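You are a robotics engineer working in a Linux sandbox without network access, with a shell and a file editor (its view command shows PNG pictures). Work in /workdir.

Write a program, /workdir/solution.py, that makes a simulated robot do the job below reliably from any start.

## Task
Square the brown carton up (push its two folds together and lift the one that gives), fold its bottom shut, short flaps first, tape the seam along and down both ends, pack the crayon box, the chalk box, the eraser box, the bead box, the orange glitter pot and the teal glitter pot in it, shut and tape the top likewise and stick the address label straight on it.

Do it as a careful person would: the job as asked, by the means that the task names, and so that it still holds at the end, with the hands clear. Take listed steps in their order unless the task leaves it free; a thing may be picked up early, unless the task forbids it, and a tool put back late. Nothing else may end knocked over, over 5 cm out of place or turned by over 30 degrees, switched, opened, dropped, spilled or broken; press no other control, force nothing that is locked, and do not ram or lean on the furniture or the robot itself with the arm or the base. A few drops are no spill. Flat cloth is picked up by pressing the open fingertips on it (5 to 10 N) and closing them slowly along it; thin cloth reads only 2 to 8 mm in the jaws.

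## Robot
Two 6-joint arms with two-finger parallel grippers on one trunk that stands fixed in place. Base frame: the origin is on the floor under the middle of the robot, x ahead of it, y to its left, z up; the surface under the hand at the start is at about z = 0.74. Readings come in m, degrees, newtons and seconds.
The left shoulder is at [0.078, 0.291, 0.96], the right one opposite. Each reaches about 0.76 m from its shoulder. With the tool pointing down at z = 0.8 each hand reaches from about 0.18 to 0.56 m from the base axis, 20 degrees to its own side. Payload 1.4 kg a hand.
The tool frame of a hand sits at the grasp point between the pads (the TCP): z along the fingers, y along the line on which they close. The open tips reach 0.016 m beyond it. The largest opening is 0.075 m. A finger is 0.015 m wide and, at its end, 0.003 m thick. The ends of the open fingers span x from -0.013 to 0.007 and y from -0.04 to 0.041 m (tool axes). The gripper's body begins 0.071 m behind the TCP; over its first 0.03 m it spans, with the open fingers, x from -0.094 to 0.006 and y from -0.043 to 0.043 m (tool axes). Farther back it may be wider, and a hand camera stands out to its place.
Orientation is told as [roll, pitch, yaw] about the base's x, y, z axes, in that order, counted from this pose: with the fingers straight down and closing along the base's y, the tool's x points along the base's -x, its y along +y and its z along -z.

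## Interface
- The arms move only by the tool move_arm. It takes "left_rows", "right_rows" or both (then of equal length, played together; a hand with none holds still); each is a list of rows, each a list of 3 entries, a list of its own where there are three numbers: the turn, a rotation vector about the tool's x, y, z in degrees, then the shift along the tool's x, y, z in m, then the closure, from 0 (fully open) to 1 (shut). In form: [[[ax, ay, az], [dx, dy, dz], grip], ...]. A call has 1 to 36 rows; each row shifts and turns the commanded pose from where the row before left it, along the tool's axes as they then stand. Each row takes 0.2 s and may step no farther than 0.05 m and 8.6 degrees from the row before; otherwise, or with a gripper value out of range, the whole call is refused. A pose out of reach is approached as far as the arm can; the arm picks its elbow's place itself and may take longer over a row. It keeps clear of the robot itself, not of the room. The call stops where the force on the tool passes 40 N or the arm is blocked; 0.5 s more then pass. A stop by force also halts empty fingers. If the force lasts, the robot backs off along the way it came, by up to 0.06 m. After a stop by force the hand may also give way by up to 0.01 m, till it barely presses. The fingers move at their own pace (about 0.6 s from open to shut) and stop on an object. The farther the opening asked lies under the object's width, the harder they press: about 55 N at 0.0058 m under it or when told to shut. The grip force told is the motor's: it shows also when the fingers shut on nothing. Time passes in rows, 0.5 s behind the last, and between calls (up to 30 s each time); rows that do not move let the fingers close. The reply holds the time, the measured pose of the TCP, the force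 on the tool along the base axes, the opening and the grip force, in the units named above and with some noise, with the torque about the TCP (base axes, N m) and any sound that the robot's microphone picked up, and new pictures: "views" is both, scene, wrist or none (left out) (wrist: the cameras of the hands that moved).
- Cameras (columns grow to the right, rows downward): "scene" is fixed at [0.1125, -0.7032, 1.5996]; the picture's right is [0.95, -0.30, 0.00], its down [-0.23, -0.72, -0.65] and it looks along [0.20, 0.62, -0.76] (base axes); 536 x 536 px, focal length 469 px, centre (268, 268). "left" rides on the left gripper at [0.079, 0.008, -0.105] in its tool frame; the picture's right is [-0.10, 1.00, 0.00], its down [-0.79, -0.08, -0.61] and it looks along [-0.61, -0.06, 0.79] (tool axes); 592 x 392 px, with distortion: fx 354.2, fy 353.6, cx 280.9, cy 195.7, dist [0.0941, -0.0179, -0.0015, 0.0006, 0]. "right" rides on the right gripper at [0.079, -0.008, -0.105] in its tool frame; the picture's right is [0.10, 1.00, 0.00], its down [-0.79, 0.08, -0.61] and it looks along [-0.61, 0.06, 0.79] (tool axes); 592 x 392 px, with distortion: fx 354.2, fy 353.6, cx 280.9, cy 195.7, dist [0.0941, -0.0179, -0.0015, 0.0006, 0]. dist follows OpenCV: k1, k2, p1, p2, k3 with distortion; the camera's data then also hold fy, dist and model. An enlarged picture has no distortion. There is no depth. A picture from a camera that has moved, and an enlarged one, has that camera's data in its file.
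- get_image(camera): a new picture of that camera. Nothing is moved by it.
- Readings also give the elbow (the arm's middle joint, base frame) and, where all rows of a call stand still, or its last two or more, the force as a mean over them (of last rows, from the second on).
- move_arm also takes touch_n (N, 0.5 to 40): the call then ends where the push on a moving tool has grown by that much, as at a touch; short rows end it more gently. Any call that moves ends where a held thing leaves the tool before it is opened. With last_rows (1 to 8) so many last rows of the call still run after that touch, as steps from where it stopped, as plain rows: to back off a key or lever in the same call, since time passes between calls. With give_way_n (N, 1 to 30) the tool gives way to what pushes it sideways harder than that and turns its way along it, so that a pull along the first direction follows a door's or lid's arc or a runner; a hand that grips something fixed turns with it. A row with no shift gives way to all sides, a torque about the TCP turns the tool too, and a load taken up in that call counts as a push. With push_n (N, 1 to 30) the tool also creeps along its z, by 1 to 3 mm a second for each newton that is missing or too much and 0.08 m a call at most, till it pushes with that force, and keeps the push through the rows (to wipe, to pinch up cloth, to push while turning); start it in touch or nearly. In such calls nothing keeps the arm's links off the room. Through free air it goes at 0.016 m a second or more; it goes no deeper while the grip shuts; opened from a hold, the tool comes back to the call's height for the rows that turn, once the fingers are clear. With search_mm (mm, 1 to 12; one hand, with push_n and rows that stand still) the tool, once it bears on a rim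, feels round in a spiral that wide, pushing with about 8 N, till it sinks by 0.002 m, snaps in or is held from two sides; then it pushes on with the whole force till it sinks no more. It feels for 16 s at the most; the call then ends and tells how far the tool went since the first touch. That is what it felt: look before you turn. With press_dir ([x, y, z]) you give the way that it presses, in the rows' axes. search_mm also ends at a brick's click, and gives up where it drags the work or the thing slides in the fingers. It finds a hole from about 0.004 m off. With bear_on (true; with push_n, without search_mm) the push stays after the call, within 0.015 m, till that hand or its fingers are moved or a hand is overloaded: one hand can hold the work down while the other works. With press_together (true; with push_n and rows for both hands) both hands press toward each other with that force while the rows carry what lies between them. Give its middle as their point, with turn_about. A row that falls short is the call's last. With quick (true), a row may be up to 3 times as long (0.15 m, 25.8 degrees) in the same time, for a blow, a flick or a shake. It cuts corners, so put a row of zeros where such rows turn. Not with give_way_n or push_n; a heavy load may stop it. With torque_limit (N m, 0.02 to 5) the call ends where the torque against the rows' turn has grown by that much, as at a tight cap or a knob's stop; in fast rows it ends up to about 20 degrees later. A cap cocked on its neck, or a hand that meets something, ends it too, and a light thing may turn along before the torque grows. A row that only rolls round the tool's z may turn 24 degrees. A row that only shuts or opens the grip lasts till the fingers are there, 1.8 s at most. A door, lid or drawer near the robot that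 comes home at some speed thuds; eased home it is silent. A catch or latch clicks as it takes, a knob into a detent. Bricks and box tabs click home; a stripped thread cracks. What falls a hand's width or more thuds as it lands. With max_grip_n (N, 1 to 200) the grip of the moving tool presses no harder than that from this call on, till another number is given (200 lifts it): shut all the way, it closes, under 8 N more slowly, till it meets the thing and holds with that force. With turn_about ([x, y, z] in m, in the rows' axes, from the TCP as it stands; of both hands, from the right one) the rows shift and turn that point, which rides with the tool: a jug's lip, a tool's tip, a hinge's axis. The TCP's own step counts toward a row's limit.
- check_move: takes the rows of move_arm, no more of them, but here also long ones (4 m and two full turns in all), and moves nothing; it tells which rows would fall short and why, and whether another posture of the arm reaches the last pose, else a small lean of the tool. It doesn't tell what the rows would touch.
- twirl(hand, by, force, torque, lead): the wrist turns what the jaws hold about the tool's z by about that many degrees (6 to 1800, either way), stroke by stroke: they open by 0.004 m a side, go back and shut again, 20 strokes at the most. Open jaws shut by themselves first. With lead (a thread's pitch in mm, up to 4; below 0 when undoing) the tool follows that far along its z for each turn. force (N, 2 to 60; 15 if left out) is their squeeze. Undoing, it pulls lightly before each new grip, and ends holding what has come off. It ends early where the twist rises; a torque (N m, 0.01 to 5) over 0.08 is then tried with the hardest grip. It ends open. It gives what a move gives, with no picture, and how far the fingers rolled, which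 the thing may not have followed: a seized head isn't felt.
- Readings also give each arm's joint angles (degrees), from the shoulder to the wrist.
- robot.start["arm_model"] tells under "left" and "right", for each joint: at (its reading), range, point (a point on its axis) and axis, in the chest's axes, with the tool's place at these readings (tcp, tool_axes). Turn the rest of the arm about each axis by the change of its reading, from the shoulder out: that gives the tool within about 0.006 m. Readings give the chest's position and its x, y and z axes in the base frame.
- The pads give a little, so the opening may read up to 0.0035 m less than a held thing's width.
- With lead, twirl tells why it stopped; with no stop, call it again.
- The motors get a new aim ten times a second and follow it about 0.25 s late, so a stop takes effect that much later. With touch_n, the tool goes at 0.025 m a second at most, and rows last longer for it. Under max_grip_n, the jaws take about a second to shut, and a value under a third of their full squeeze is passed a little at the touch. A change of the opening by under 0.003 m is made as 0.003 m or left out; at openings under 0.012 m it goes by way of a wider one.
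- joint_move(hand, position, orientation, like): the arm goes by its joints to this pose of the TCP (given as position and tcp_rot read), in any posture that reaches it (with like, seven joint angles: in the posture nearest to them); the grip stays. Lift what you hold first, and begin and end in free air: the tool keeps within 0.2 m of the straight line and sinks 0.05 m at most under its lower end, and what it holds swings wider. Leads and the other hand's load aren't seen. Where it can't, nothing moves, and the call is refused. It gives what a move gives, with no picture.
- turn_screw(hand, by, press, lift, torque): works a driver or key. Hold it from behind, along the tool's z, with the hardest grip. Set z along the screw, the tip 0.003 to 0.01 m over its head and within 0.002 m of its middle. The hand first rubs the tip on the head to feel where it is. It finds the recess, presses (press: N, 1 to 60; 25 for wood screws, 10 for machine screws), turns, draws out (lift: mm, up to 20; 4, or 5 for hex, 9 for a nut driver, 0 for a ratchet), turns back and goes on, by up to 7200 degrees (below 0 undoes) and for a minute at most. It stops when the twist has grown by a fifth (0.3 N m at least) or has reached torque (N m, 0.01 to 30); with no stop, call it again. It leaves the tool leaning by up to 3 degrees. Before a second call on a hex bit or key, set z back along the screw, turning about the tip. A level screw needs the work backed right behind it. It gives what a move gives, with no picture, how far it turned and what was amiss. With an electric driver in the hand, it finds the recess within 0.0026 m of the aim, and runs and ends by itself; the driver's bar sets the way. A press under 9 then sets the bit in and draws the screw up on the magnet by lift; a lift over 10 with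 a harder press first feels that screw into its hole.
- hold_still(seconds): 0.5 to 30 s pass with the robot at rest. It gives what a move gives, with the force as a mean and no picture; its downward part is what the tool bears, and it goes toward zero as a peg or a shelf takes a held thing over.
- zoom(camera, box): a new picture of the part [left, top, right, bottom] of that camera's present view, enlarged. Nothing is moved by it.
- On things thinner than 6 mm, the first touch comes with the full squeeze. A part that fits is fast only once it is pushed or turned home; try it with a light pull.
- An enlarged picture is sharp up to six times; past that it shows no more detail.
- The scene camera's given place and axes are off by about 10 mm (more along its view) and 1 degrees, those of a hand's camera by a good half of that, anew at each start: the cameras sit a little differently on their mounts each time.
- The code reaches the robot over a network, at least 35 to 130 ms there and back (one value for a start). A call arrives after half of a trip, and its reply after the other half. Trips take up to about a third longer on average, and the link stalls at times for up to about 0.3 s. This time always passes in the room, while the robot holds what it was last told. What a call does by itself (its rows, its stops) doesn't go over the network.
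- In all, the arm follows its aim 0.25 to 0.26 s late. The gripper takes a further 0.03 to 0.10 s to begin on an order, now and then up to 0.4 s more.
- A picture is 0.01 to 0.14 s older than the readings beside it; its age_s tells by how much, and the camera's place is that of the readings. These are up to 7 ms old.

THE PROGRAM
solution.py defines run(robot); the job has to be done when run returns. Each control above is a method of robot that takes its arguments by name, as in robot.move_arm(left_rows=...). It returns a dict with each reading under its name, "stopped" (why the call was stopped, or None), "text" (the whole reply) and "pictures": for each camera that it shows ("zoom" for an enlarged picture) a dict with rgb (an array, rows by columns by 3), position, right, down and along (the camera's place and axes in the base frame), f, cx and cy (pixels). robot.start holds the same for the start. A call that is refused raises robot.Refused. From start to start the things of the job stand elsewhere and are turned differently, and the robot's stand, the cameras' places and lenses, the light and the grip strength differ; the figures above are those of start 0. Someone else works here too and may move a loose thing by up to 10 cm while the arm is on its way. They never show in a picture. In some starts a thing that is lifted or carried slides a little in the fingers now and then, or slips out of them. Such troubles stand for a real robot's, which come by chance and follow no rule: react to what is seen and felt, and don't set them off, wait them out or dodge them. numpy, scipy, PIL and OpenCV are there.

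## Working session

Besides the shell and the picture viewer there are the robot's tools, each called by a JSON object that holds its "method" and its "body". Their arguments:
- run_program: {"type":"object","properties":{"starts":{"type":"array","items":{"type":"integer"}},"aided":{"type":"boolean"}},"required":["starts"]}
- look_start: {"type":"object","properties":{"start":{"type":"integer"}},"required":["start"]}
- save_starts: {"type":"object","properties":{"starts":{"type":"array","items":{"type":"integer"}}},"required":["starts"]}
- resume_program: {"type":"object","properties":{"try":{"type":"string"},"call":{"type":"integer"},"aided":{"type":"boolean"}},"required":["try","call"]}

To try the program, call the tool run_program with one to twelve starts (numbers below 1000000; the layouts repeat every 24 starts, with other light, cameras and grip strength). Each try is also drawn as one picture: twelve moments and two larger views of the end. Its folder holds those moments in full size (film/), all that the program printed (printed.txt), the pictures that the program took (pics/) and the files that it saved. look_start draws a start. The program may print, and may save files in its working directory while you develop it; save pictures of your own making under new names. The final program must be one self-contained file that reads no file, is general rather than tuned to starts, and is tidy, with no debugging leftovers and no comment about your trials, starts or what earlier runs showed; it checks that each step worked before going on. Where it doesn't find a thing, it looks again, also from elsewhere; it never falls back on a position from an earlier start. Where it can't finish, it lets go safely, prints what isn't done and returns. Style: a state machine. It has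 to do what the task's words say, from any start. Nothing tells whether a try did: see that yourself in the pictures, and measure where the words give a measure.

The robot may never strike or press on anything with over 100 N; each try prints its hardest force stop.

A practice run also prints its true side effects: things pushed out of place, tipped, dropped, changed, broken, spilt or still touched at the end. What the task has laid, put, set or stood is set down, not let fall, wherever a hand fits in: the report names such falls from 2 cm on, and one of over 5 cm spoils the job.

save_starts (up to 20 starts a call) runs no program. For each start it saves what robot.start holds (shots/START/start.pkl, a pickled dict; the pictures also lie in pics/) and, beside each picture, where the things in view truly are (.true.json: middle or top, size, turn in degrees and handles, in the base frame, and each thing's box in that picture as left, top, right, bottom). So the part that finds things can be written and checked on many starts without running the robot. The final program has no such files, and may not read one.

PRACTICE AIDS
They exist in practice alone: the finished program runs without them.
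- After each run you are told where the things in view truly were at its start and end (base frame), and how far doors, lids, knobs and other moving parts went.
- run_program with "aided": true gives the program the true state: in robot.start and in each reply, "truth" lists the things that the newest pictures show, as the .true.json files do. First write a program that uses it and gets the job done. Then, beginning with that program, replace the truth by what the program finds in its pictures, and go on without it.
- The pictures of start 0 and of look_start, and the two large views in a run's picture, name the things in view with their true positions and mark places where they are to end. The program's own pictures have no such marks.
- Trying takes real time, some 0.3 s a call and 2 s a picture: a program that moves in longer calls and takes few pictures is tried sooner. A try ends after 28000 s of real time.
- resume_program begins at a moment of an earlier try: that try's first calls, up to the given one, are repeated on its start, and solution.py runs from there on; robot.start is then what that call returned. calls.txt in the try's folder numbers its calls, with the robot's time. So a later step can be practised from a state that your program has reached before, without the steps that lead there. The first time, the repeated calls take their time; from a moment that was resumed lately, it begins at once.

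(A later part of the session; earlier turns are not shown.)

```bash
        at_ends = self.clearance(hand, np.array([start, goal]), obstacles) - .004
        room = min(3.0, *room_in_joints([start, goal]))

        def shortfall(stops):
            q = np.vstack([np.linspace(a, b, int(np.abs(b - a).max() / 3) + 2) for a, b in zip(stops, stops[1:])])
            from_ends = np.abs(q[:, None] - np.array([start, goal])).max(-1)
            wanted = np.minimum(.025, (at_ends + .001 * from_ends).min(1))
            return max((wanted - self.clearance(hand, q, obstacles)).max(), .01 * (room - room_in_joints(q).min()))

        ways = [[start, goal]]
        for k in range(400):
            spread = vec(20, 22, 22, 25, 18, 10) * (.3 + k / 200)
            parts = [self.random.uniform(.15, .85)] if k % 2 else [.15, .85]
            lifted = spread * (self.random.normal(size=6) - vec(0, .7, .2, .3, 0, 0))
            ways.append([start] + [start + part * (goal - start) + lifted
                                   + .4 * spread * self.random.normal(size=6) for part in parts] + [goal])
        ways.sort(key=lambda stops: sum(norm((b - a) * vec(2, 2, 2, 1, 1, .5)) for a, b in zip(stops, stops[1:])))
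        least = []
        for stops in ways:
            least.append(shortfall(stops))
            if least[-1] <= 0:
                return stops
        if min(least) > .02:
            raise Trouble(f"no free way for the {hand} arm")
        return ways[int(np.argmin(least))]

    def travel(self, hand, pose, grip=None, pace=1.0, **options):
        """Go to a pose through free air, round whatever is in the way."""
        arm = self.arms[hand]
        goal = arm.angles(pose)
        if room_in_joints(goal) < -3:
            raise Trouble(f"the {hand} arm cannot reach")
        stops = self.route(hand, goal)
        path = []
        for a, b in zip(stops, stops[1:]):
            p, R, _, _ = chain(hand, np.linspace(a, b, 13))
            shift = np.linalg.norm(np.diff(p, axis=0), axis=1).max()
            turn = max(norm(rotvec(u.T @ v)) for u, v in zip(R, R[1:]))
            rows = int(12 * max(shift / .042, turn / 7.5, np.abs(b - a).max() / 12 / 11) / pace) + 1
            path += [(q, arm.grip if grip is None else grip) for q in np.linspace(a, b, rows + 1)[1:]]
        return self.play({hand: path}, **options)

    def park(self, *hands):
        for hand in hands:
            if norm(self.arms[hand].aimed.p - PARK[hand].p) > .03:
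                self.travel(hand, PARK[hand])

    def eye(self, hand):
        """The true pose of a hand's camera in the tool's axes."""
        arm = self.arms[hand]
        return Pose(arm.mount.p + arm.errors[16:19], from_rotvec(arm.errors[19:22]) @ arm.mount.R)

    def look(self, name, around=None, size=.25):
        """A picture, enlarged round a point if one is given, in the table's usual colours."""
        if around is None:
            picture = self.robot.get_image(camera=name)["pictures"][name]
        else:
            seen = self.scene.placed(self.scene_error @ self.scene.pose)
            rows, columns = seen.rgb.shape[:2]
            half = min(seen.f[0] * size / norm(around - seen.pose.p), rows / 2 - 1)
            u, v = np.clip(seen.project(around), half, vec(columns, rows) - half - 1)
            box = [int(u - half), int(v - half), int(u + half), int(v + half)]
            picture = self.robot.zoom(camera=name, box=box)["pictures"]["zoom"]
        camera = Camera(picture)
        gains = colour_gains(camera.rgb)
        if gains is not None:
            self.gains[name] = gains
        camera.rgb = camera.rgb * self.gains[name].astype(np.float32)
        if name == "scene":
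            return camera.placed(self.scene_error @ camera.pose)
        return camera.placed(self.arms[name].pose @ self.eye(name))

    def viewpoint(self, hand, target, distance, R, rise=.15):
        """The tool pose with these axes whose camera has the target over the fingertips."""
        eye = self.eye(hand)
        return Pose(target - R @ (eye @ (distance * unit(vec(0, -rise, 1)))), R)

EOF
cat > src/e_flat.py << 'EOF'

# ---------------------------------------------------------------- the flat carton and the calibration

# The flat carton's frame: x from the fold that stays to the fold that gives, y toward its top flaps.
LOW, HIGH = .007, .0123
FLAT_RIM = strokes([segment for s in (1, -1) for segment in (
    ((-.172, s * .1173, LOW), (-.04, s * .1173, HIGH), (0, s, 0), 10),
    ((-.02, s * .1213, HIGH), (.172, s * .1213, HIGH), (0, s, 0), 12),
    ((-.1763, s * .052, LOW), (-.1763, s * .11, LOW), (-1, 0, 0), 5),
    ((.1763, s * .054, HIGH), (.1763, s * .114, HIGH), (1, 0, 0), 5),
    ((s * .1795, -.036, (LOW, HIGH)[s > 0]), (s * .1795, .036, (LOW, HIGH)[s > 0]), (s, 0, 0), 5))])
FLAT_SLITS = strokes([((x, s * .054, HIGH), (x, s * .11, HIGH), (out, 0, 0), 5)
                      for s in (1, -1) for x, out in ((-.0327, 1), (-.0276, -1))])


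def board_on_table(inner, near_inner, near_outer, outer):
    drop = near_inner[..., 0] - near_outer[..., 0]
    return np.where(is_board(inner) & is_table(outer) & (drop > 5), drop, 0)


def board_at_slit(inner, near_inner, near_outer, outer):
    drop = near_inner[..., 0] - near_outer[..., 0]
    return np.where(is_board(inner) & (near_outer[..., 0] < .75 * inner[..., 0]) & (drop > 12), drop, 0)


def flat_edges(camera, flat, reach, slits=True):
    parts = []
    for (points, along, outward), judge in [(FLAT_RIM, board_on_table), (FLAT_SLITS, board_at_slit)][:1 + slits]:
        found, pixels, normals = find_edges(camera, flat @ points, along @ flat.R.T, outward @ flat.R.T,
                                            reach, judge)
        parts.append((points[found], pixels[found], normals[found]))
    return Edges(*(np.vstack(column) for column in zip(*parts)))


def aligned_on_flat(camera, flat, first_reach=45):
    """The flat carton's edges in a picture whose camera may be off by several degrees."""
    def moved(x):
        return camera.placed(Pose(camera.pose.p + x[:3] * .01, from_rotvec(x[3:] * 4) @ camera.pose.R))

    x = np.zeros(6)
    for reach in (first_reach, first_reach / 2, 12, 6, 3, 3):
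        edges = flat_edges(moved(x), flat, reach, slits=reach < 7)
        if len(edges.points) < 20:
            return None
        x = least_squares(lambda x: np.r_[edge_misfit(moved(x), edges, flat), x * reach / 12], x,
                          loss="soft_l1", f_scale=max(reach / 8, .4)).x
    return edges if np.median(np.abs(edge_misfit(moved(x), edges, flat))) < .7 else None


def spot_flat(camera):
    """Roughly where the flat carton lies in a picture, or None."""
    step = .005
    points = grid((.05, -.55), (.95, .65), step, TABLE + HIGH)
    pixels = camera.project(points)
    colours = camera.sample(pixels, camera.smooth(1.0))
    evidence = (is_board(colours).astype(np.float32) - is_table(colours)) * camera.shows(pixels)
    offsets = grid((-.25, -.25), (.2501, .2501), step, 0)
    scores = []
    for yaw in range(0, 180, 3):
        beyond = (np.abs(offsets @ rot(Z, yaw))[..., :2] - vec(.178, .119)).max(-1)
        shape = np.where(beyond < 0, 1, np.where(beyond < .02, -.6, 0)).astype(np.float32)
        scores.append(cv2.filter2D(evidence, -1, shape / (beyond < 0).sum(), borderType=cv2.BORDER_CONSTANT))
    turn, row, column = np.unravel_index(np.argmax(scores), np.shape(scores))
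    if np.max(scores) < .6:
        return None
    return level(*points[row, column, :2], TABLE, 3.0 * turn)


def facing_of_flat(camera, flat):
    """The flat carton's frame, turned round if its slits lie toward the other end; None if unseen."""
    counts = []
    both = [flat, flat @ level(0, 0, 0, 180)]
    for frame in both:
        edges = aligned_on_flat(camera, frame, 24)
        counts.append(0 if edges is None else int((np.abs(edges.points[:, 0] + .03) < .004).sum()))
    return both[int(np.argmax(counts))] if max(counts) >= min(counts) + 3 else None


def flat_from_edges(cameras, flat):
    """The flat carton's frame as calibrated cameras see it, or None if they don't agree on it."""
    x = np.zeros(3)

    def moved(x):
        return flat @ level(x[0], x[1], 0, x[2] * 300)

    for reach in (25, 12, 5, 3):
        edges = [flat_edges(camera, moved(x), reach, slits=reach < 7) for camera in cameras]
        if sum(len(e.points) for e in edges) < 25:
            return None
        fit = least_squares(lambda x: np.concatenate([edge_misfit(camera, e, moved(x))
                                                      for camera, e in zip(cameras, edges)] + [x * 20]),
                            x, loss="soft_l1", f_scale=max(reach / 8, .5))
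        x = fit.x
    return moved(x) if np.median(np.abs(fit.fun)) < 1.5 else None


def calibration_poses(body, hand, flat, count):
    """Reachable poses, as unlike each other as may be, from which the camera sees the carton."""
    arm, random = body.arms[hand], body.random
    obstacles = [CLUTTER, *body.obstacles.values()]
    poses = []
    for _ in range(3000):
        R = (rot(Z, random.uniform(-150, 150)) @ rot(Y, random.uniform(-80, 30)) @ rot(X, random.uniform(-35, 35))
             @ DOWN @ rot(Z, random.uniform(-180, 180)))
        pose = body.viewpoint(hand, flat @ vec(0, 0, HIGH), random.uniform(.28, .44), R)
        if (R @ arm.mount.R)[2, 2] < -.65 and arm.room(pose) > 10 and pose.p[0] > .24 and len(poses) < 150:
            if body.clearance(hand, arm.angles(pose), obstacles)[0] > .04:
                poses.append(pose)
    q = np.array([arm.angles(pose) for pose in poses]) * vec(1.5, 1, 1, 1, 1, .6)
    chosen = [0]
    while len(chosen) < min(count, len(poses)):
        chosen.append(int(np.linalg.norm(q[:, None] - q[chosen], axis=-1).min(1).argmax()))
    order, at = [], arm.aim * vec(1.5, 1, 1, 1, 1, .6)
    while chosen:
        order.append(min(chosen, key=lambda k: norm(q[k] - at)))
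        chosen.remove(order[-1])
        at = q[order[-1]]
    return [poses[k] for k in order]


Sighting = namedtuple("Sighting", "q camera edges")


def calibrate(body, flat, sightings, scene):
    """Fit the errors of both arms and of the scene camera, and the carton's place, to all edges seen.

    Returns the carton's frame and the usual misfit in pixels."""
    def unpack(x):
        errors = {hand: USUAL_ERRORS + ERROR_SPREAD * x[22 * k:22 * k + 22] for k, hand in enumerate(HANDS)}
        return errors, BASE.turned(from_rotvec(x[47:50]), body.scene.pose.p).shifted(.01 * x[44:47]), \
            flat @ level(.05 * x[50], .05 * x[51], 0, 10 * x[52])

    def misfits(x):
        errors, scene_error, frame = unpack(x)
        parts = [.5 * edge_misfit(s.camera.placed(scene_error @ s.camera.pose), s.edges, frame) for s in scene]
        for hand, seen in sightings.items():
            mount, e = body.arms[hand].mount, errors[hand]
            eye = Pose(mount.p + e[16:19], from_rotvec(e[19:22]) @ mount.R)
            p, R, _ = true_chain(hand, np.array([s.q for s in seen]), e)
            parts += [edge_misfit(s.camera.placed(Pose(p[k], R[k]) @ eye), s.edges, frame) for k, s in enumerate(seen)]
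        return parts

    x = np.zeros(53)
    for scale in (8.0, 1.0):
        x = least_squares(lambda x: np.concatenate([np.arcsinh(m / scale) * scale / 2.5 for m in misfits(x)] + [x]),
                          x, max_nfev=20).x
    errors, body.scene_error, frame = unpack(x)
    for hand in HANDS:
        body.arms[hand].errors = errors[hand]
    return frame, [float(np.median(np.abs(m))) for m in misfits(x)]

EOF
cat > dev/build.sh << 'EOF'
#!/bin/bash
# usage: dev/build.sh extra files ; joins src/*.py and the extras into solution.py
cd /workdir; cat src/*.py "$@" > solution.py; python3 -m py_compile solution.py; cat src/*.py > tmp/lib.py
EOF
cat > dev/tcal.py << 'EOF'
import sys,pickle,time; sys.path.insert(0,'/workdir/tmp')
from lib import *
np.set_printoptions(precision=2,suppress=True,linewidth=200)
class Fake: pass
for s in (12,14,20):
    D=pickle.load(open(f'runs/007_start{s}/cal.pkl','rb')); r=Fake(); r.start=pickle.load(open(f'shots/{s}/start.pkl','rb'))
    b=Body(r); T=D['truth']
    a=np.array(T['brown carton']['centre']); yaw=heading(np.array(T['brown carton back wall']['pivot'])-a); true=level(a[0],a[1],TABLE,yaw)@level(.075,0,0,0)
    import json,glob; from PIL import Image
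    f=sorted(glob.glob(f'runs/007_start{s}/pics/*zoom.png'))[0]; pic=json.load(open(f[:-3]+'json')); pic['rgb']=np.array(Image.open(f).convert('RGB'))
    def prep(pic):
        c=Camera(pic); g=colour_gains(c.rgb); c.rgb=c.rgb*(np.ones(3) if g is None else g).astype(np.float32); return c
    sc=prep(pic); t=time.time(); flat=facing_of_flat(sc,spot_flat(sc)); print('spot',(flat.p-true.p)*1000,wrap(flat.yaw-yaw),time.time()-t)
    scene=[Sighting(None,sc,aligned_on_flat(sc,flat))]
    S={h:[] for h in HANDS}
    for e in D['data']:
        h=e['h']; arm=b.arms[h]; q=joint_angles(h,read_pose(e['r'],h)); qc=joint_angles(h,Pose(*e['cmd'])); q=q-WIND_UP*np.clip(qc-q,-3,3)
        c=prep(e['pic']); c=c.placed(arm.pose_at(q)@b.eye(h)); ed=aligned_on_flat(c,flat)
        if ed is not None: S[h].append(Sighting(q,c,ed))
    print({h:len(S[h]) for h in S},time.time()-t)
    probes=[Pose(vec(.42,y,z),R) for y in(-.1,.05,.2) for z,R in((.76,DOWN),(.9,rot(Y,-25)@DOWN),(1.05,rot(Y,-90)@DOWN))]
    def ev(S):
        fr,mis=calibrate(b,flat,S,scene)
        return fr,mis,{h:b.arms[h].errors.copy() for h in HANDS}
    t=time.time(); fr,mis,E=ev(S); print('full',(fr.p-true.p)*1000,wrap(fr.yaw-yaw),np.median(mis),max(mis),time.time()-t)
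    for h in HANDS: print('   ',h,(E[h]-USUAL_ERRORS)/ERROR_SPREAD)
    for n in (8,12):
      for k in (0,12):
        f2,m2,E2=ev({h:S[h][k:k+n] for h in HANDS}); out=[]
        for h in HANDS:
            q=np.array([joint_angles(h,p) for p in probes]); p1,R1,_=true_chain(h,q,E[h]); p2,R2,_=true_chain(h,q,E2[h])
            d=np.linalg.norm(fr.local(p1)-f2.local(p2),axis=1)*1000; out+=[d.mean(),d.max(),max(norm(rotvec(u.T@v)) for u,v in zip(R1,R2))]
        print('  n',n,np.array(out))
EOF
dev/build.sh; OMP_NUM_THREADS=1 python3 dev/tcal.py
```

```text
spot [-12.59  -9.     0.  ] -0.4493694488225515 0.3541076183319092
{'left': 36, 'right': 36} 4.703937530517578
full [-4.38 -1.36  0.  ] 0.30472048986860045 0.58098852047926 1.6231941053324404 5.692020893096924
    left [ 0.37 -0.14  0.83 -0.41  0.63 -0.04 -0.13 -1.23 -0.28 -0.42 -0.9  -0.37  0.64  0.79  0.38  0.28  1.59 -0.35 -1.19 -0.45  0.69  0.09]
    right [ 0.19  0.17  1.87  0.01  0.5  -0.95 -0.14  1.19  0.33  0.64 -0.49  0.19  0.22 -0.66 -0.21  0.27 -0.1  -1.05  0.6   1.53  0.46  0.13]
  n 8 [4.17 6.22 0.65 3.88 5.48 0.52]
  n 8 [4.49 6.72 0.71 3.   6.6  0.24]
  n 12 [4.49 5.57 0.5  3.19 4.32 0.45]
  n 12 [2.02 3.24 0.34 2.72 5.18 0.49]
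spot [-8.88  3.44  0.  ] 0.9856108343139738 0.2953803539276123
{'left': 36, 'right': 36} 4.310849905014038
full [-4.01  1.39  0.  ] 0.13760656633616009 0.4830136436472169 1.4790898011083211 5.460139989852905
    left [-0.42 -0.23  0.79  0.62 -0.21  0.19  0.37 -0.27 -0.47 -1.05 -0.37  0.41  0.09 -0.06  0.23  0.86  0.42  0.21 -0.36 -0.17 -1.7  -0.05]
    right [-0.02 -0.79  0.52 -0.36 -0.84  0.2  -0.41  0.32 -0.19 -0.68  0.08 -0.02  0.18  0.01 -0.09 -0.13  0.32  0.62  0.39  0.36  1.37 -0.11]
  n 8 [1.41 2.27 0.22 0.84 1.5  0.27]
  n 8 [1.79 3.34 0.55 2.04 3.9  0.55]
  n 12 [1.74 2.79 0.25 0.76 1.04 0.3 ]
  n 12 [1.62 2.58 0.63 1.19 2.22 0.44]
spot [-3.7   6.81  0.  ] 1.053554231719943 0.3333916664123535
{'left': 36, 'right': 36} 4.5334978103637695
full [-1.52 -3.26  0.  ] 0.15704608096211814 0.6135769868230387 1.6951247634707158 5.683040142059326
    left [-0.07 -0.65  0.13  0.78  0.16  0.78  0.71 -0.84 -0.59 -0.47 -0.1   0.07  0.24  0.07  0.99 -0.33 -0.79 -0.64 -0.34 -0.27 -0.22  0.05]
    right [ 0.39 -0.09  0.65 -0.95  0.69 -0.49 -0.94  0.97 -0.43  1.   -0.69  0.39  0.54 -0.29 -0.34  0.52 -1.46 -0.52  0.22  1.01 -0.75  0.08]
  n 8 [1.81 2.9  0.43 2.6  3.55 0.41]
  n 8 [2.17 3.6  0.43 1.36 1.97 0.62]
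  n 12 [1.14 1.59 0.29 1.23 1.69 0.38]
  n 12 [1.62 2.73 0.48 0.91 2.54 0.36]
```

```bash
cd /workdir; cat >> src/e_flat.py << 'EOF'

def fingertips(cameras):
    """The pixels of both open fingertips, from what stays dark in all pictures of a hand's camera."""
    brightest = cv2.GaussianBlur(np.percentile([c.rgb.max(-1) for c in cameras], 80, axis=0), (0, 0), .6)
    fine = cv2.resize(brightest, None, fx=4, fy=4, interpolation=cv2.INTER_LINEAR) < 115
    labels, _ = ndimage.label(fine)
    rows, columns = np.nonzero(np.isin(labels, labels[-20][fine[-20]]))
    tips = []
    for side in (columns < 4 * cameras[0].c[0], columns > 4 * cameras[0].c[0]):
        if not side.any():
            return None
        top = side & (rows < rows[side].min() + 12)
        tips.append((columns[top].mean(), rows[side].min()))
    return (np.array(tips) + .5) / 4 - .5

EOF
dev/build.sh; cat > dev/tcal2.py << 'EOF'
src=open('dev/tcal.py').read()
src=src[:src.index("    for n in (8,12)")]
src+='''
    for h in HANDS:
        tp=fingertips([s.camera for s in S[h][:10]]); c=S[h][0].camera.placed(b.eye(h)); d=c.rays(tp)
        P=c.pose.p+d*((.016-c.pose.p[2])/d[:,2:]); print('TIPS',h,tp.ravel(),(fingertips([s.camera for s in S[h][10:20]])-tp).ravel(),(P*1000).ravel())
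'''
exec(src)
EOF
OMP_NUM_THREADS=1 python3 dev/tcal2.py | grep TIPS
```

```text
TIPS left [192.21 177.62 375.94 162.38] [0.05 0.   0.02 0.  ] [  4.49 -39.76  16.     4.48  38.75  16.  ]
TIPS right [198.68 157.62 396.22 174.88] [ 0.1  -0.25  0.16  0.25] [  4.92 -38.65  16.     4.89  38.37  16.  ]
TIPS left [181.68 162.38 373.6  145.88] [0.   0.   0.05 0.25] [  5.78 -38.17  16.     5.66  39.37  16.  ]
TIPS right [170.56 160.62 368.96 176.62] [-0.02  0.    0.04 -0.25] [  5.1  -39.56  16.     5.28  38.42  16.  ]
TIPS left [188.2  149.12 385.44 132.12] [ 0.03 -0.25  0.01  0.25] [  6.2  -37.86  16.     5.98  39.1   16.  ]
TIPS right [183.96 136.12 393.02 153.12] [-0.13  0.    0.06 -0.5 ] [  3.55 -40.33  16.     4.2   38.98  16.  ]
```

```bash
cd /workdir; python3 - << 'EOF'
s=open('src/e_flat.py').read()
i=s.index('\ndef fingertips'); tips=s[i:]; s=s[:i]
s=s.replace('\nSighting = namedtuple', tips.lstrip('\n').join(['\n','\n'])+'Sighting = namedtuple')
s=s.replace('''    def misfits(x):
        errors, scene_error, frame = unpack(x)
''','''    tips = {hand: fingertips([s.camera for s in seen]) for hand, seen in sightings.items()}

    def misfits(x):
        errors, scene_error, frame = unpack(x)
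''')
s=s.replace('''for k, s in enumerate(seen)]
        return parts
''','''for k, s in enumerate(seen)]
            if tips[hand] is not None:
                corners = vec((.005, -.0389, .016), (.005, .0389, .016))
                parts.append(np.tile((seen[0].camera.placed(eye).project(corners) - tips[hand]).ravel(), 8))
        return parts
''')
open('src/e_flat.py','w').write(s)
EOF
dev/build.sh; OMP_NUM_THREADS=1 python3 dev/tcal.py | grep -v '   '
cat > src/h_job.py << 'EOF'

# ---------------------------------------------------------------- the job

class Job:
    """The state machine. Each state does one step, checks it and names the next state."""

    def __init__(self, robot):
        self.body = Body(robot)
        self.flat = None

    def find_carton(self):
        body = self.body
        body.move(left=0.0, right=0.0)
        body.park("left", "right")
        for name in ("scene", "left", "right"):
            if name != "scene":
                R = rot(Z, -25 * SIDE[name]) @ rot(Y, 10) @ DOWN
                body.travel(name, body.viewpoint(name, vec(.45, .05, TABLE), .42, R))
            camera = body.look(name)
            if name != "scene":
                body.park(name)
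            flat = spot_flat(camera)
            if flat is not None:
                self.flat = facing_of_flat(body.look(name, flat.p) if name == "scene" else camera, flat)
            if self.flat is not None:
                return "calibrate"
        raise Trouble("the flat carton is not to be seen")

    def calibrate(self):
        body = self.body
        sightings = {}
        for hand, arm in body.arms.items():
            sightings[hand] = []
            for pose in calibration_poses(body, hand, self.flat, 11):
                body.travel(hand, pose)
                body.wait(.5)
                camera = body.look(hand)
                edges = aligned_on_flat(camera, self.flat)
                if edges is not None:
                    sightings[hand].append(Sighting(arm.q - WIND_UP * arm.strain, camera, edges))
            body.park(hand)
        camera = body.look("scene", self.flat.p)
        edges = aligned_on_flat(camera, self.flat)
        scene = [] if edges is None else [Sighting(None, camera, edges)]
        self.flat, misfits = calibrate(body, self.flat, sightings, scene)
        log("calibrated", {h: len(s) for h, s in sightings.items()}, np.round(misfits, 1), self.flat.p, self.flat.yaw)
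        return None
EOF
cat > dev/devlib.py << 'EOF'

# ======== development harness
import base64, pickle, time, traceback, zlib, inspect
np.set_printoptions(precision=3, suppress=True, linewidth=220)
LOG = open('log.txt', 'w')
def log(*a):
    print(*a, file=LOG, flush=True)
RESUME = None
class Spy:
    def __init__(self, robot, calls=0):
        self._r = robot; self.start = robot.start; self.Refused = robot.Refused; self.calls = calls; self.truth = {}; self.clock = robot.start.get('clock', 0); self.job = None; self.verbose = False; self.last = robot.start
        self.note(robot.start)
    def note(self, r):
        self.clock = r.get('clock', self.clock)
        for t in r.get('truth') or []:
            self.truth[t['name']] = dict(t, call=self.calls)
        if 'left_position' in r: self.last = r
    def __getattr__(self, name):
        f = getattr(self._r, name)
        def call(**k):
            r = f(**k); self.calls += 1; self.note(r)
            extra = [l for l in r['text'].split('\n') if name not in ('zoom', 'get_image') and not l.startswith(('left_', 'right_', 'chest', 'clock', 'left joints allow', 'right joints allow', 'truth'))]
            if r['stopped'] or extra: log('  #%d t%.0f %s !!' % (self.calls, self.clock, name), r['stopped'] or '', ' ; '.join(extra)[:300])
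            return r
        return call
SPY = None
def arms(tag='', hands=HANDS):
    b = SPY.job.body
    log('#%d t%.0f %s' % (SPY.calls, SPY.clock, tag), ' | '.join('%s tip%s e%s r%s s%s w%.1f' % (h[0], b.arms[h].tip, np.round(1000 * (b.arms[h].tip - b.arms[h].aimed @ TIP)).astype(int), np.round(rotvec(b.arms[h].pose.R @ b.arms[h].aimed.R.T)).astype(int), np.round(b.arms[h].strain, 1), 1000*b.arms[h].width) for h in hands))
def carton_truth(tag=''):
    s = ''; T = SPY.truth
    for n, t in sorted(T.items(), key=lambda kv: kv[0].split()[::-1]):
        if n.startswith('brown carton') and 'now' in t and t['call'] == SPY.calls:
            w = n.split()[2:]; s += ' %s%s:%.0f' % (dict(back='K', front='F', left='L', right='R')[w[0]], w[1][0], t['now'])
    b = T.get('brown carton inside', {}); c = T.get('brown carton', {})
    log('   #%d %s' % (SPY.calls, tag), s, 'in', b.get('top'), b.get('yaw'), ('F %s tilt %s' % (c.get('centre'), c.get('tilt')) if c.get('call') == SPY.calls else ''))
def snap(tag='', at=None, size=.25, cam='scene'):
    c = SPY.job.body.look(cam, at, size) if at is not None else SPY.job.body.look(cam)
    carton_truth(tag); keep(c, tag); return c
def keep(c, tag=''):
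    cv2.imwrite('s%04d_%s.jpg' % (SPY.calls, str(tag).replace(' ', '_')), np.clip(c.rgb, 0, 255).astype(np.uint8)[..., ::-1], [1, 92])
def plain(o):
    return o
def checkpoint(state):
    job = SPY.job; r = job.body.robot; job.body.robot = None
    def pack(o):
        if isinstance(o, tuple) and hasattr(o, '_fields'): return ('__nt__', type(o).__name__, [pack(v) for v in o])
        if isinstance(o, dict): return {k: pack(v) for k, v in o.items()}
        if isinstance(o, list): return [pack(v) for v in o]
        if isinstance(o, tuple): return ('__t__', [pack(v) for v in o])
        if hasattr(o, '__dict__') and type(o).__name__ in globals(): return ('__o__', type(o).__name__, pack(o.__dict__))
        return o
    scene_rgb = job.body.scene.rgb; job.body.scene.rgb = np.zeros(scene_rgb.shape, np.uint8)
    open('ck_%04d_%s.pkl' % (SPY.calls, state), 'wb').write(zlib.compress(pickle.dumps((SPY.calls, state, pack(job), SPY.truth))))
    job.body.robot = r
    log('== %s #%d t%.0f wall %.0f' % (state, SPY.calls, SPY.clock, time.time() - T0))
def unpack_state(o):
    if isinstance(o, dict): return {k: unpack_state(v) for k, v in o.items()}
    if isinstance(o, list): return [unpack_state(v) for v in o]
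    if isinstance(o, tuple):
        if o[0] == '__nt__': return globals()[o[1]](*unpack_state(o[2]))
        if o[0] == '__t__': return tuple(unpack_state(o[1]))
        x = object.__new__(globals()[o[1]]); x.__dict__.update(unpack_state(o[2])); return x
    return o
def begin(robot):
    global SPY, T0
    T0 = time.time()
    if RESUME:
        calls, state, packed, truth = pickle.loads(zlib.decompress(base64.b64decode(RESUME)))
        SPY = Spy(robot, calls); job = unpack_state(packed); job.body.robot = SPY; SPY.truth = {**truth, **SPY.truth}
        if 'left_position' in robot.start: job.body.read(robot.start)
    else:
        SPY = Spy(robot); job = Job(SPY); state = 'find_carton'
    SPY.job = job
    return job, state
def drive(job, state, until=()):
    while state and state not in until:
        checkpoint(state)
        state = getattr(job, state)()
    return state
def run(robot):
    job, state = begin(robot)
    try:
        experiment(job, job.body, state)
    except Exception:
        log(traceback.format_exc()); print('failed:', traceback.format_exc()[-300:])
    log('end #%d t%.0f wall %.0f' % (SPY.calls, SPY.clock, time.time() - T0))
EOF
cat > dev/b.sh << 'EOF'
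#!/bin/bash
# usage: dev/b.sh experiment.py [checkpoint.pkl] ; builds solution.py with the dev harness
cd /workdir; cat src/*.py > tmp/lib.py; cat src/*.py dev/devlib.py "$1" > solution.py
if [ -n "$2" ]; then echo "RESUME = '$(base64 -w0 $2)'" >> solution.py; echo "resume: $2"; fi
python3 -m py_compile solution.py
EOF
chmod +x dev/b.sh
cat > dev/e5.py << 'EOF'
def experiment(job, body, state):
    drive(job, state)
    checkpoint('square')
    F=job.flat
    for h,u in (('left',-.20),('right',.20)):
        for R in (DOWN, rot(X,-30*SIDE[h])@DOWN):
            p=F@vec(u,-.04,0)
            body.travel(h,tip_at(p+.12*Z,R),1); arms('over',[h])
            body.move(**{h:tip_at(p+.015*Z,R)}); arms('near',[h])
            body.settle(h); arms('settled',[h])
            for z in (.005,-.005,-.015):
                body.move(**{h:tip_at(p+z*Z,R)},speed=.03); arms(z,[h])
            body.move(**{h:tip_at(p+.12*Z,R)})
EOF
dev/b.sh dev/e5.py
```

```text
{'left': 36, 'right': 36} 4.697535037994385
full [-4.37 -1.82  0.  ] 0.31223184206413634 0.587489553722403 1.6720944165638167 7.037747621536255
  n 8 [2.75 4.35 0.61 1.75 2.93 0.43]
  n 8 [1.73 3.08 0.36 2.69 6.91 0.27]
  n 12 [2.2  2.86 0.34 1.8  2.47 0.45]
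  n 12 [1.2  2.03 0.32 2.56 4.92 0.45]
spot [-8.88  3.44  0.  ] 0.9856108343139738 0.293503999710083
{'left': 36, 'right': 36} 4.2327048778533936
full [-4.01  1.58  0.  ] 0.1535725882862664 0.46582541434871894 1.4546156288117142 6.513034343719482
  n 8 [1.04 1.95 0.17 0.99 2.08 0.42]
  n 8 [1.9  3.4  0.69 1.38 2.51 0.49]
  n 12 [1.01 1.93 0.21 0.69 0.98 0.2 ]
  n 12 [1.91 2.79 0.72 1.12 2.08 0.42]
{'left': 36, 'right': 36} 4.307952642440796
  n 8 [1.06 1.88 0.42 0.98 1.87 0.28]
  n 8 [2.05 3.64 0.52 1.34 1.98 0.39]
  n 12 [0.39 0.96 0.33 1.16 2.02 0.39]
  n 12 [1.63 2.89 0.53 0.9  2.78 0.24]
```

{"method": "run_program", "body": {"starts": [12], "aided": true}}

```text
start 12: the program ran to its end; ended at 157 s after 109 calls; force stops 0; side effects: none; picture: runs/008_start12/film.png
truly, at the start (base frame, m): brown carton middle [0.397, 0.204, 0.742], turned -90.0 degrees; crayon box middle [0.587, 0.189, 0.75], turned 38.0 degrees; brown carton inside top [0.357, 0.204, 0.818], turned -90.0 degrees; chalk box middle [0.353, 0.5, 0.752], turned 122.0 degrees; eraser box middle [0.683, 0.383, 0.754], turned 34.0 degrees; bead box middle [0.46, 0.548, 0.755], turned -141.0 degrees; orange glitter pot middle [0.454, 0.361, 0.761], turned 73.0 degrees; teal glitter pot middle [0.462, 0.461, 0.761], turned 142.0 degrees; address label middle [0.425, -0.325, 0.815], turned -90.0 degrees; brown carton back bottom flap middle [0.314, 0.054, 0.751], turned to 0.0 degrees (shut 90.0, open 0.0); brown carton back wall middle [0.398, 0.054, 0.751], turned to 178.0 degrees (shut 90.0, open 0.0); brown carton front bottom flap middle [0.313, 0.204, 0.742], turned to 0.0 degrees (shut 90.0, open 0.0); brown carton back top flap middle [0.482, 0.055,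 0.751], turned to 0.0 degrees (shut 90.0, open 0.0); brown carton left bottom flap middle [0.317, 0.234, 0.748], turned to 0.0 degrees (shut 90.0, open 0.0); brown carton left wall middle [0.397, 0.234, 0.748], turned to 2.0 degrees (shut 90.0, open 0.0); red tape gun middle [0.464, -0.186, 0.769], turned 2.0 degrees
truly, at the end (base frame, m): brown carton middle [0.397, 0.204, 0.742], turned -90.0 degrees; crayon box middle [0.587, 0.189, 0.75], turned 38.0 degrees; brown carton inside top [0.357, 0.204, 0.818], turned -90.0 degrees; chalk box middle [0.353, 0.5, 0.752], turned 122.0 degrees; eraser box middle [0.683, 0.383, 0.754], turned 34.0 degrees; bead box middle [0.46, 0.548, 0.755], turned -141.0 degrees; orange glitter pot middle [0.454, 0.361, 0.761], turned 73.0 degrees; teal glitter pot middle [0.462, 0.461, 0.761], turned 142.0 degrees; address label middle [0.425, -0.325, 0.815], turned -90.0 degrees; brown carton left bottom flap middle [0.317, 0.234, 0.748], turned to 0.0 degrees (shut 90.0, open 0.0); brown carton left wall middle [0.397, 0.234, 0.748], turned to 2.0 degrees (shut 90.0, open 0.0); brown carton right bottom flap middle [0.318, 0.024, 0.744], turned to -0.0 degrees (shut 90.0, open 0.0); brown carton right wall middle [0.398, 0.024, 0.744], turned to 2.0 degrees (shut 90.0, open 0.0); brown carton back bottom flap middle [0.314, 0.054, 0.751], turned to 0.0 degrees (shut 90.0, open 0.0); brown carton back wall middle [0.398, 0.054, 0.751], turned to 178.0 degrees (shut 90.0, open 0.0); brown carton front bottom flap middle [0.313, 0.204, 0.742], turned to 0.0 degrees (shut 90.0, open 0.0)
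truly, parts that move: brown carton back bottom flap turns from 90 (shut) to 0 (open) degrees: 0 at the start, 0 to 0 on the way, 0 at the end; brown carton back wall turns from 90 (shut) to 0 (open) degrees: 178 at the start, 178 to 178 on the way, 178 at the end; brown carton front bottom flap turns from 90 (shut) to 0 (open) degrees: 0 at the start, 0 to 0 on the way, 0 at the end; brown carton back top flap turns from 90 (shut) to 0 (open) degrees: 0 at the start, 0 to 0 on the way, 0 at the end; brown carton left bottom flap turns from 90 (shut) to 0 (open) degrees: 0 at the start, 0 to 0 on the way, 0 at the end; brown carton left wall turns from 90 (shut) to 0 (open) degrees: 2 at the start, 2 to 2 on the way, 2 at the end; brown carton left top flap turns from 90 (shut) to 0 (open) degrees: 0 at the start, 0 to 0 on the way, 0 at the end; brown carton front top flap turns from 90 (shut) to 0 (open) degrees: 0 at the start, 0 to 0 on the way, 0 at the end
```

```bash
cd /workdir; R=$(dev/last.sh); cat $R/log.txt | cut -c1-250; tail -2 $R/calls.txt
```

```text
== find_carton #0 t0 wall 0
== calibrate #5 t7 wall 7
calibrated {'left': 11, 'right': 11} [0.1 0.4 0.2 1.4 0.5 0.4 1.9 0.5 0.7 1.3 0.5 0.6 0.3 0.3 0.9 0.3 0.4 0.5 0.5 1.2 0.8 0.3 0.4 0.5 0.3] [0.394 0.128 0.74 ] -89.89947081298868
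== square #74 t108 wall 105
#75 t113 over l tip[0.351 0.326 0.861] e[-2 -2  1] r[0 1 0] s[ 0.1 -1.5  1.6 -2.2 -0.7  0.9] w0.0
#76 t115 near l tip[0.346 0.326 0.758] e[-7 -2  3] r[0 2 0] s[-0.3  1.3  1.  -2.9 -0.7  0.2] w0.0
#79 t118 settled l tip[0.35  0.327 0.754] e[-3  0 -1] r[0 1 0] s[ 0.2  1.4 -1.   0.7  0.8  1. ] w0.0
#80 t119 0.005 l tip[0.35  0.327 0.746] e[-3 -1  1] r[0 1 0] s[ 0.1  1.6  0.9 -1.8  0.8  0.9] w0.0
#81 t120 -0.005 l tip[0.35  0.327 0.739] e[-3  0  4] r[0 1 0] s[ 0.1  2.1  1.  -2.4  0.8  0.7] w0.0
#82 t121 -0.015 l tip[0.35  0.328 0.739] e[-3  0 14] r[0 1 0] s[ 0.1  3.7  1.3 -4.3  0.8  0.7] w0.0
#84 t124 over l tip[0.353 0.332 0.859] e[-1  4 -1] r[2 0 0] s[-0.2  1.4 -1.1  1.5 -2.3 -1.4] w0.0
#85 t126 near l tip[0.348 0.326 0.757] e[-5 -1  2] r[0 1 0] s[-0.2  0.9  0.9 -2.3 -0.7 -0.4] w0.0
#88 t129 settled l tip[0.353 0.328 0.755] e[0 0 0] r[0 0 0] s[-0.2  0.9  0.8  1.2 -0.9  0.7] w0.0
#89 t130 0.005 l tip[0.354 0.327 0.748] e[0 0 3] r[0 0 0] s[-0.2  1.4  0.8 -1.2 -0.8  0.5] w0.0
#90 t131 -0.005 l tip[0.354 0.327 0.74 ] e[0 0 5] r[0 0 0] s[-0.2  1.9  0.8 -1.6 -0.8  0.4] w0.0
#91 t132 -0.015 l tip[0.354 0.326 0.74 ] e[ 1 -1 15] r[-1  0  1] s[ 0.   3.2  0.8 -2.9  0.2  0.2] w0.0
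#93 t138 over r tip[ 0.352 -0.07   0.86 ] e[-3  2  0] r[0 0 1] s[-0.2  1.1 -0.9 -1.  -0.6  1.2] w0.0
#94 t139 near r tip[ 0.348 -0.072  0.756] e[-6  0  1] r[0 1 0] s[-0.2  1.4  0.3 -1.4 -0.6  0.5] w0.0
#96 t141 settled r tip[ 0.353 -0.073  0.754] e[-1  0 -1] r[0 0 0] s[-0.4  1.4 -1.5  1.1  1.1 -0.5] w0.0
#97 t142 0.005 r tip[ 0.354 -0.072  0.747] e[0 1 2] r[0 0 0] s[-0.3  1.5  0.7 -1.2  0.9 -0.5] w0.0
#98 t143 -0.005 r tip[ 0.354 -0.073  0.74 ] e[0 0 5] r[0 0 0] s[-0.2  2.3  0.6 -1.4  0.9 -0.4] w0.0
#99 t144 -0.015 r tip[ 0.354 -0.072  0.74 ] e[-1  0 15] r[0 0 0] s[-0.2  3.5  0.9 -2.9  0.9 -0.4] w0.0
#101 t148 over r tip[ 0.353 -0.075  0.854] e[-1 -3 -6] r[-1  1  0] s[-0.3 -1.8  0.9 -1.2 -1.7 -1. ] w0.0
#102 t149 near r tip[ 0.347 -0.073  0.755] e[-7 -1  0] r[-1  1  0] s[-0.1  1.3  0.3 -1.7 -0.9 -0.2] w0.0
#105 t152 settled r tip[ 0.354 -0.072  0.756] e[0 0 1] r[0 0 0] s[-0.3  1.6 -1.3  1.3 -1.  -0.2] w0.0
#106 t154 0.005 r tip[ 0.357 -0.071  0.746] e[3 2 1] r[0 0 0] s[-0.2  1.4 -0.2 -1.1 -1.1 -0.1] w0.0
#107 t154 -0.005 r tip[ 0.358 -0.07   0.741] e[4 3 6] r[ 0 -1  0] s[-0.1  2.2  0.3 -1.5 -0.9 -0.1] w0.0
#108 t156 -0.015 r tip[ 0.357 -0.069  0.741] e[ 3  3 16] r[2 0 0] s[ 0.4  3.3  0.5 -3.1  0.8  0. ] w0.0
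end #109 t157 wall 143
108 155.6 s move_arm
109 157.2 s move_arm
```

```bash
cd /workdir
cat > dev/e6.py << 'EOF'
def experiment(job, body, state):
    F=job.flat
    RL=F.R@rot(Z,90)@rot(X,-30)@DOWN; RR=F.R@rot(Z,90)@rot(X,30)@DOWN
    def L(u,z): return tip_at(F@vec(u,0,z),RL)
    def Rr(u,z): return tip_at(F@vec(u,0,z),RR)
    body.travel('left',L(-.2,.12),1); body.travel('right',Rr(.2,.12),1)
    body.move(L(-.197,.015),Rr(.197,.015)); body.settle('left','right')
    body.move(L(-.197,0),Rr(.197,0),speed=.04); arms('down')
    body.move(L(-.183,0),Rr(.183,0),speed=.03); arms('at'); snap('at')
    body.move(L(-.177,0),Rr(.175,0),speed=.03); arms('push'); snap('push')
    for th in [3,6,10,15,25,40,60,80,95,110,125]:
        rr=.143 if th<30 else .135
        body.move(right=Rr(.03+rr*cos(th),rr*sin(th)),speed=.04); arms(th); snap(th,F.p+.05*Z,.3)
    body.move(right=Rr(.11,.13),speed=.06); snap('released',F.p+.05*Z,.3)
    for i in range(3):
        body.wait(5); snap('wait')
EOF
dev/b.sh dev/e6.py runs/008_start12/ck_0074_square.pkl
```

```text
resume: runs/008_start12/ck_0074_square.pkl
```

{"method": "resume_program", "body": {"try": "008_start12", "call": 74, "aided": true}}

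```text
start 12: the program ran to its end; ended at 160 s after 41 calls; force stops 0; side effects: mailing orange is still touched; picture: runs/009_start12/film.png
truly, at the start (base frame, m): brown carton middle [0.397, 0.204, 0.742], turned -90.0 degrees; crayon box middle [0.587, 0.189, 0.75], turned 38.0 degrees; brown carton inside top [0.357, 0.204, 0.818], turned -90.0 degrees; chalk box middle [0.353, 0.5, 0.752], turned 122.0 degrees; eraser box middle [0.683, 0.383, 0.754], turned 34.0 degrees; bead box middle [0.46, 0.548, 0.755], turned -141.0 degrees; orange glitter pot middle [0.454, 0.361, 0.761], turned 73.0 degrees; teal glitter pot middle [0.462, 0.461, 0.761], turned 142.0 degrees; address label middle [0.425, -0.325, 0.815], turned -90.0 degrees; brown carton back bottom flap middle [0.314, 0.054, 0.751], turned to 0.0 degrees (shut 90.0, open 0.0); brown carton back wall middle [0.398, 0.054, 0.751], turned to 178.0 degrees (shut 90.0, open 0.0); brown carton front bottom flap middle [0.313, 0.204, 0.742], turned to 0.0 degrees (shut 90.0, open 0.0); brown carton back top flap middle [0.482, 0.055, 0.751], turned to 0.0 degrees (shut 90.0, open 0.0); brown carton left bottom flap middle [0.317, 0.234, 0.748], turned to 0.0 degrees (shut 90.0, open 0.0); brown carton left wall middle [0.397, 0.234, 0.748], turned to 2.0 degrees (shut 90.0, open 0.0); red tape gun middle [0.464, -0.186, 0.769], turned 2.0 degrees
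truly, at the end (base frame, m): brown carton middle [0.397, 0.208, 0.742], turned -90.0 degrees; crayon box middle [0.587, 0.189, 0.75], turned 38.0 degrees; brown carton inside top [0.357, 0.208, 0.818], turned -90.0 degrees; chalk box middle [0.353, 0.5, 0.752], turned 122.0 degrees; eraser box middle [0.683, 0.383, 0.754], turned 34.0 degrees; bead box middle [0.46, 0.548, 0.755], turned -141.0 degrees; orange glitter pot middle [0.462, 0.346, 0.766], turned 78.0 degrees; address label middle [0.425, -0.325, 0.815], turned -90.0 degrees; brown carton left wall middle [0.397, 0.238, 0.748], turned to 2.0 degrees (shut 90.0, open 0.0); brown carton left bottom flap middle [0.317, 0.238, 0.748], turned to 0.0 degrees (shut 90.0, open 0.0); brown carton left top flap middle [0.477, 0.238, 0.748], turned to 0.0 degrees (shut 90.0, open 0.0); brown carton right wall middle [0.396, 0.028, 0.744], turned to 2.0 degrees (shut 90.0, open 0.0); brown carton back wall middle [0.396, 0.058, 0.751], turned to 178.0 degrees (shut 90.0, open 0.0); brown carton front bottom flap middle [0.313, 0.208, 0.742], turned to 0.0 degrees (shut 90.0, open 0.0); brown carton front top flap middle [0.481, 0.208, 0.742], turned to 0.0 degrees (shut 90.0, open 0.0); brown carton back bottom flap middle [0.312, 0.058, 0.751], turned to 0.0 degrees (shut 90.0, open 0.0)
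truly, parts that move: brown carton back bottom flap turns from 90 (shut) to 0 (open) degrees: 0 at the start, 0 to 0 on the way, 0 at the end; brown carton back wall turns from 90 (shut) to 0 (open) degrees: 178 at the start, 178 to 178 on the way, 178 at the end; brown carton front bottom flap turns from 90 (shut) to 0 (open) degrees: 0 at the start, 0 to 0 on the way, 0 at the end; brown carton back top flap turns from 90 (shut) to 0 (open) degrees: 0 at the start, 0 to 0 on the way, 0 at the end; brown carton left bottom flap turns from 90 (shut) to 0 (open) degrees: 0 at the start, 0 to 0 on the way, 0 at the end; brown carton left wall turns from 90 (shut) to 0 (open) degrees: 2 at the start, 2 to 2 on the way, 2 at the end; brown carton left top flap turns from 90 (shut) to 0 (open) degrees: 0 at the start, 0 to 0 on the way, 0 at the end; brown carton front top flap turns from 90 (shut) to 0 (open) degrees: 0 at the start, 0 to 0 on the way, 0 at the end
```

```bash
cd /workdir; R=$(dev/last.sh); echo $R; cat $R/log.txt | cut -c1-230; python3 dev/mont.py tmp/z.png 4 0.7 $(ls $R/s*.jpg | sed -n '3p;6p;8p;9p;11p;12p;13p;14p')
```

```text
/workdir/runs/009_start12
#81 t120 down l tip[0.393 0.324 0.752] e[ 0 -1 12] r[-1  0  0] s[ 0.3  2.8  0.3 -2.8 -0.4  0.9] w0.0 | r tip[ 0.396 -0.068  0.745] e[2 1 5] r[0 0 0] s[ 0.1  1.6  1.2 -1.5 -0.5 -0.4] w0.0
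#82 t121 at l tip[0.39  0.308 0.75 ] e[-4 -3 10] r[-2  1  0] s[ 0.5 -0.3  1.3 -3.6  0.2  0.9] w0.0 | r tip[ 0.396 -0.055  0.743] e[1 0 3] r[1 0 0] s[ 0.4  1.5 -1.1 -0.7  1.2  0.7] w0.0
   #83 at  Kb:0 Fb:0 Lb:0 Kt:0 Ft:0 Lt:0 Kw:178 Lw:2 in [0.357, 0.204, 0.818] -90.0 F [0.397, 0.204, 0.742] tilt 0
#84 t122 push l tip[0.392 0.304 0.75 ] e[-2  0 10] r[-1  1  1] s[ 0.8 -0.2  1.3 -3.1  0.3  0.9] w0.0 | r tip[ 0.396 -0.05   0.742] e[ 2 -2  2] r[0 0 0] s[ 0.7  1.4 -1.3 -0.6  1.1  0.9] w0.0
   #85 push  Kb:0 Fb:0 Lb:0 Kt:0 Ft:0 Lt:0 Kw:178 Lw:2 in [0.357, 0.206, 0.818] -90.0 F [0.397, 0.206, 0.742] tilt 0
#86 t123 3 l tip[0.393 0.304 0.75 ] e[-1 -1 10] r[-2  1  1] s[ 0.7 -0.1  1.3 -2.9  0.4  0.8] w0.0 | r tip[ 0.395 -0.049  0.743] e[ 1 -4 -4] r[0 0 0] s[ 0.7 -1.5 -1.2  1.6  1.   0.8] w0.0
   #87 3  Kb:0 Fb:0 Lb:0 Kt:0 Ft:0 Lt:0 Kw:178 Lw:2 in [0.357, 0.207, 0.818] -90.0 F [0.397, 0.207, 0.742] tilt 0
#88 t124 6 l tip[0.393 0.303 0.75 ] e[-1 -1 10] r[-2  1  1] s[ 0.7 -0.2  1.3 -2.9  0.4  0.7] w0.0 | r tip[ 0.391 -0.049  0.745] e[ -3  -4 -10] r[0 1 0] s[ 0.5 -2.2 -1.3  1.6  0.9  0.7] w0.0
   #89 6  Kb:0 Fb:0 Lb:0 Kt:0 Ft:0 Lt:0 Kw:178 Lw:2 in [0.357, 0.208, 0.818] -90.0 F [0.397, 0.207, 0.742] tilt 0
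#90 t125 10 l tip[0.393 0.303 0.75 ] e[-1 -1 10] r[-2  0  1] s[ 0.7 -0.1  1.2 -2.8  0.4  0.7] w0.0 | r tip[ 0.392 -0.047  0.758] e[-3 -4 -7] r[0 1 0] s[ 0.5 -1.8 -1.3  1.3  0.9  0.7] w0.0
   #91 10  Kb:0 Fb:0 Lb:0 Kt:0 Ft:0 Lt:0 Kw:178 Lw:2 in [0.357, 0.208, 0.818] -90.0 F [0.397, 0.208, 0.742] tilt 0
#92 t126 15 l tip[0.393 0.303 0.75 ] e[ 0 -2 10] r[-1  0  1] s[ 0.6 -0.1  1.2 -2.7  0.4  0.7] w0.0 | r tip[ 0.392 -0.044  0.769] e[-2 -4 -8] r[0 1 0] s[ 0.5 -1.8 -1.5  1.6  0.9  0.7] w0.0
   #93 15  Kb:0 Fb:0 Lb:0 Kt:0 Ft:0 Lt:0 Kw:178 Lw:2 in [0.357, 0.208, 0.818] -90.0 F [0.397, 0.208, 0.742] tilt 0
#94 t128 25 l tip[0.394 0.303 0.75 ] e[ 0 -2 10] r[-1  0  1] s[ 0.6 -0.1  1.2 -2.6  0.4  0.7] w0.0 | r tip[ 0.391 -0.035  0.792] e[-4 -3 -8] r[0 1 0] s[ 0.4 -1.8 -1.8  1.8  1.1  0.6] w0.0
   #95 25  Kb:0 Fb:0 Lb:0 Kt:0 Ft:0 Lt:0 Kw:178 Lw:2 in [0.357, 0.208, 0.818] -90.0 F [0.397, 0.208, 0.742] tilt 0
#96 t130 40 l tip[0.394 0.303 0.75 ] e[ 0 -2 10] r[-1  0  1] s[ 0.6 -0.1  1.2 -2.6  0.4  0.7] w0.0 | r tip[ 0.393 -0.007  0.818] e[-1 -1 -8] r[0 1 0] s[ 0.3 -2.  -1.1  1.4  0.8  0.7] w0.0
   #97 40  Kb:0 Fb:0 Lb:0 Kt:0 Ft:0 Lt:0 Kw:178 Lw:2 in [0.357, 0.208, 0.818] -90.0 F [0.397, 0.208, 0.742] tilt 0
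#98 t132 60 l tip[0.394 0.303 0.75 ] e[ 1 -2 10] r[-1  0  1] s[ 0.6 -0.1  1.1 -2.4  0.4  0.7] w0.0 | r tip[0.392 0.03  0.852] e[-2 -1 -5] r[0 0 0] s[ 0.2  0.8 -1.6  1.6  0.9  0.6] w0.0
   #99 60  Kb:0 Fb:0 Lb:0 Kt:0 Ft:0 Lt:0 Kw:178 Lw:2 in [0.357, 0.208, 0.818] -90.0 F [0.397, 0.208, 0.742] tilt 0
#100 t134 80 l tip[0.394 0.303 0.75 ] e[ 1 -2 10] r[-1  0  1] s[ 0.6 -0.   1.1 -2.3  0.4  0.7] w0.0 | r tip[0.395 0.073 0.877] e[ 1 -1  4] r[1 0 0] s[ 0.4  1.6 -1.2  1.2  1.2  0.9] w0.0
   #101 80  Kb:0 Fb:0 Lb:0 Kt:0 Ft:0 Lt:0 Kw:178 Lw:2 in [0.357, 0.208, 0.818] -90.0 F [0.397, 0.208, 0.742] tilt 0
#102 t136 95 l tip[0.395 0.302 0.75 ] e[ 1 -2 10] r[-1  0  1] s[ 0.5  0.   1.  -2.2  0.5  0.6] w0.0 | r tip[0.395 0.109 0.879] e[1 0 5] r[0 0 0] s[ 0.3  1.5 -0.9  1.   1.   0.9] w0.0
   #103 95  Kb:0 Fb:0 Lb:0 Kt:0 Ft:0 Lt:0 Kw:178 Lw:2 in [0.357, 0.208, 0.818] -90.0 F [0.397, 0.208, 0.742] tilt 0
#104 t138 110 l tip[0.395 0.303 0.75 ] e[ 1 -2 10] r[-1  0  1] s[ 0.5  0.1  0.9 -2.   0.4  0.6] w0.0 | r tip[0.394 0.143 0.871] e[ 0 -1  4] r[0 0 0] s[ 0.3  1.6 -1.2  1.   0.9  0.7] w0.0
   #105 110  Kb:0 Fb:0 Lb:0 Kt:0 Ft:0 Lt:0 Kw:178 Lw:2 in [0.357, 0.208, 0.818] -90.0 F [0.397, 0.208, 0.742] tilt 0
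#106 t139 125 l tip[0.395 0.302 0.749] e[ 2 -2  9] r[-1  0  1] s[ 0.5 -0.   1.1 -2.1  0.4  0.7] w0.0 | r tip[0.397 0.175 0.856] e[3 0 5] r[1 0 0] s[ 0.5  1.4 -0.9  1.2  1.1  0.9] w0.0
   #107 125  Kb:0 Fb:0 Lb:0 Kt:0 Ft:0 Lt:0 Kw:178 Lw:2 in [0.357, 0.208, 0.818] -90.0 F [0.397, 0.208, 0.742] tilt 0
   #109 released  Kb:0 Fb:0 Lb:0 Kt:0 Ft:0 Lt:0 Kw:178 Lw:2 in [0.357, 0.208, 0.818] -90.0 F [0.397, 0.208, 0.742] tilt 0
   #111 wait  Kb:0 Fb:0 Lb:0 Kt:0 Ft:0 Lt:0 Kw:178 Lw:2 in [0.357, 0.208, 0.818] -90.0 F [0.397, 0.208, 0.742] tilt 0
   #113 wait  Kb:0 Fb:0 Lb:0 Kt:0 Ft:0 Lt:0 Kw:178 Lw:2 in [0.357, 0.208, 0.818] -90.0 F [0.397, 0.208, 0.742] tilt 0
   #115 wait  Kb:0 Fb:0 Lb:0 Kt:0 Ft:0 Lt:0 Kw:178 Lw:2 in [0.357, 0.208, 0.818] -90.0 F [0.397, 0.208, 0.742] tilt 0
end #115 t160 wall 54
```

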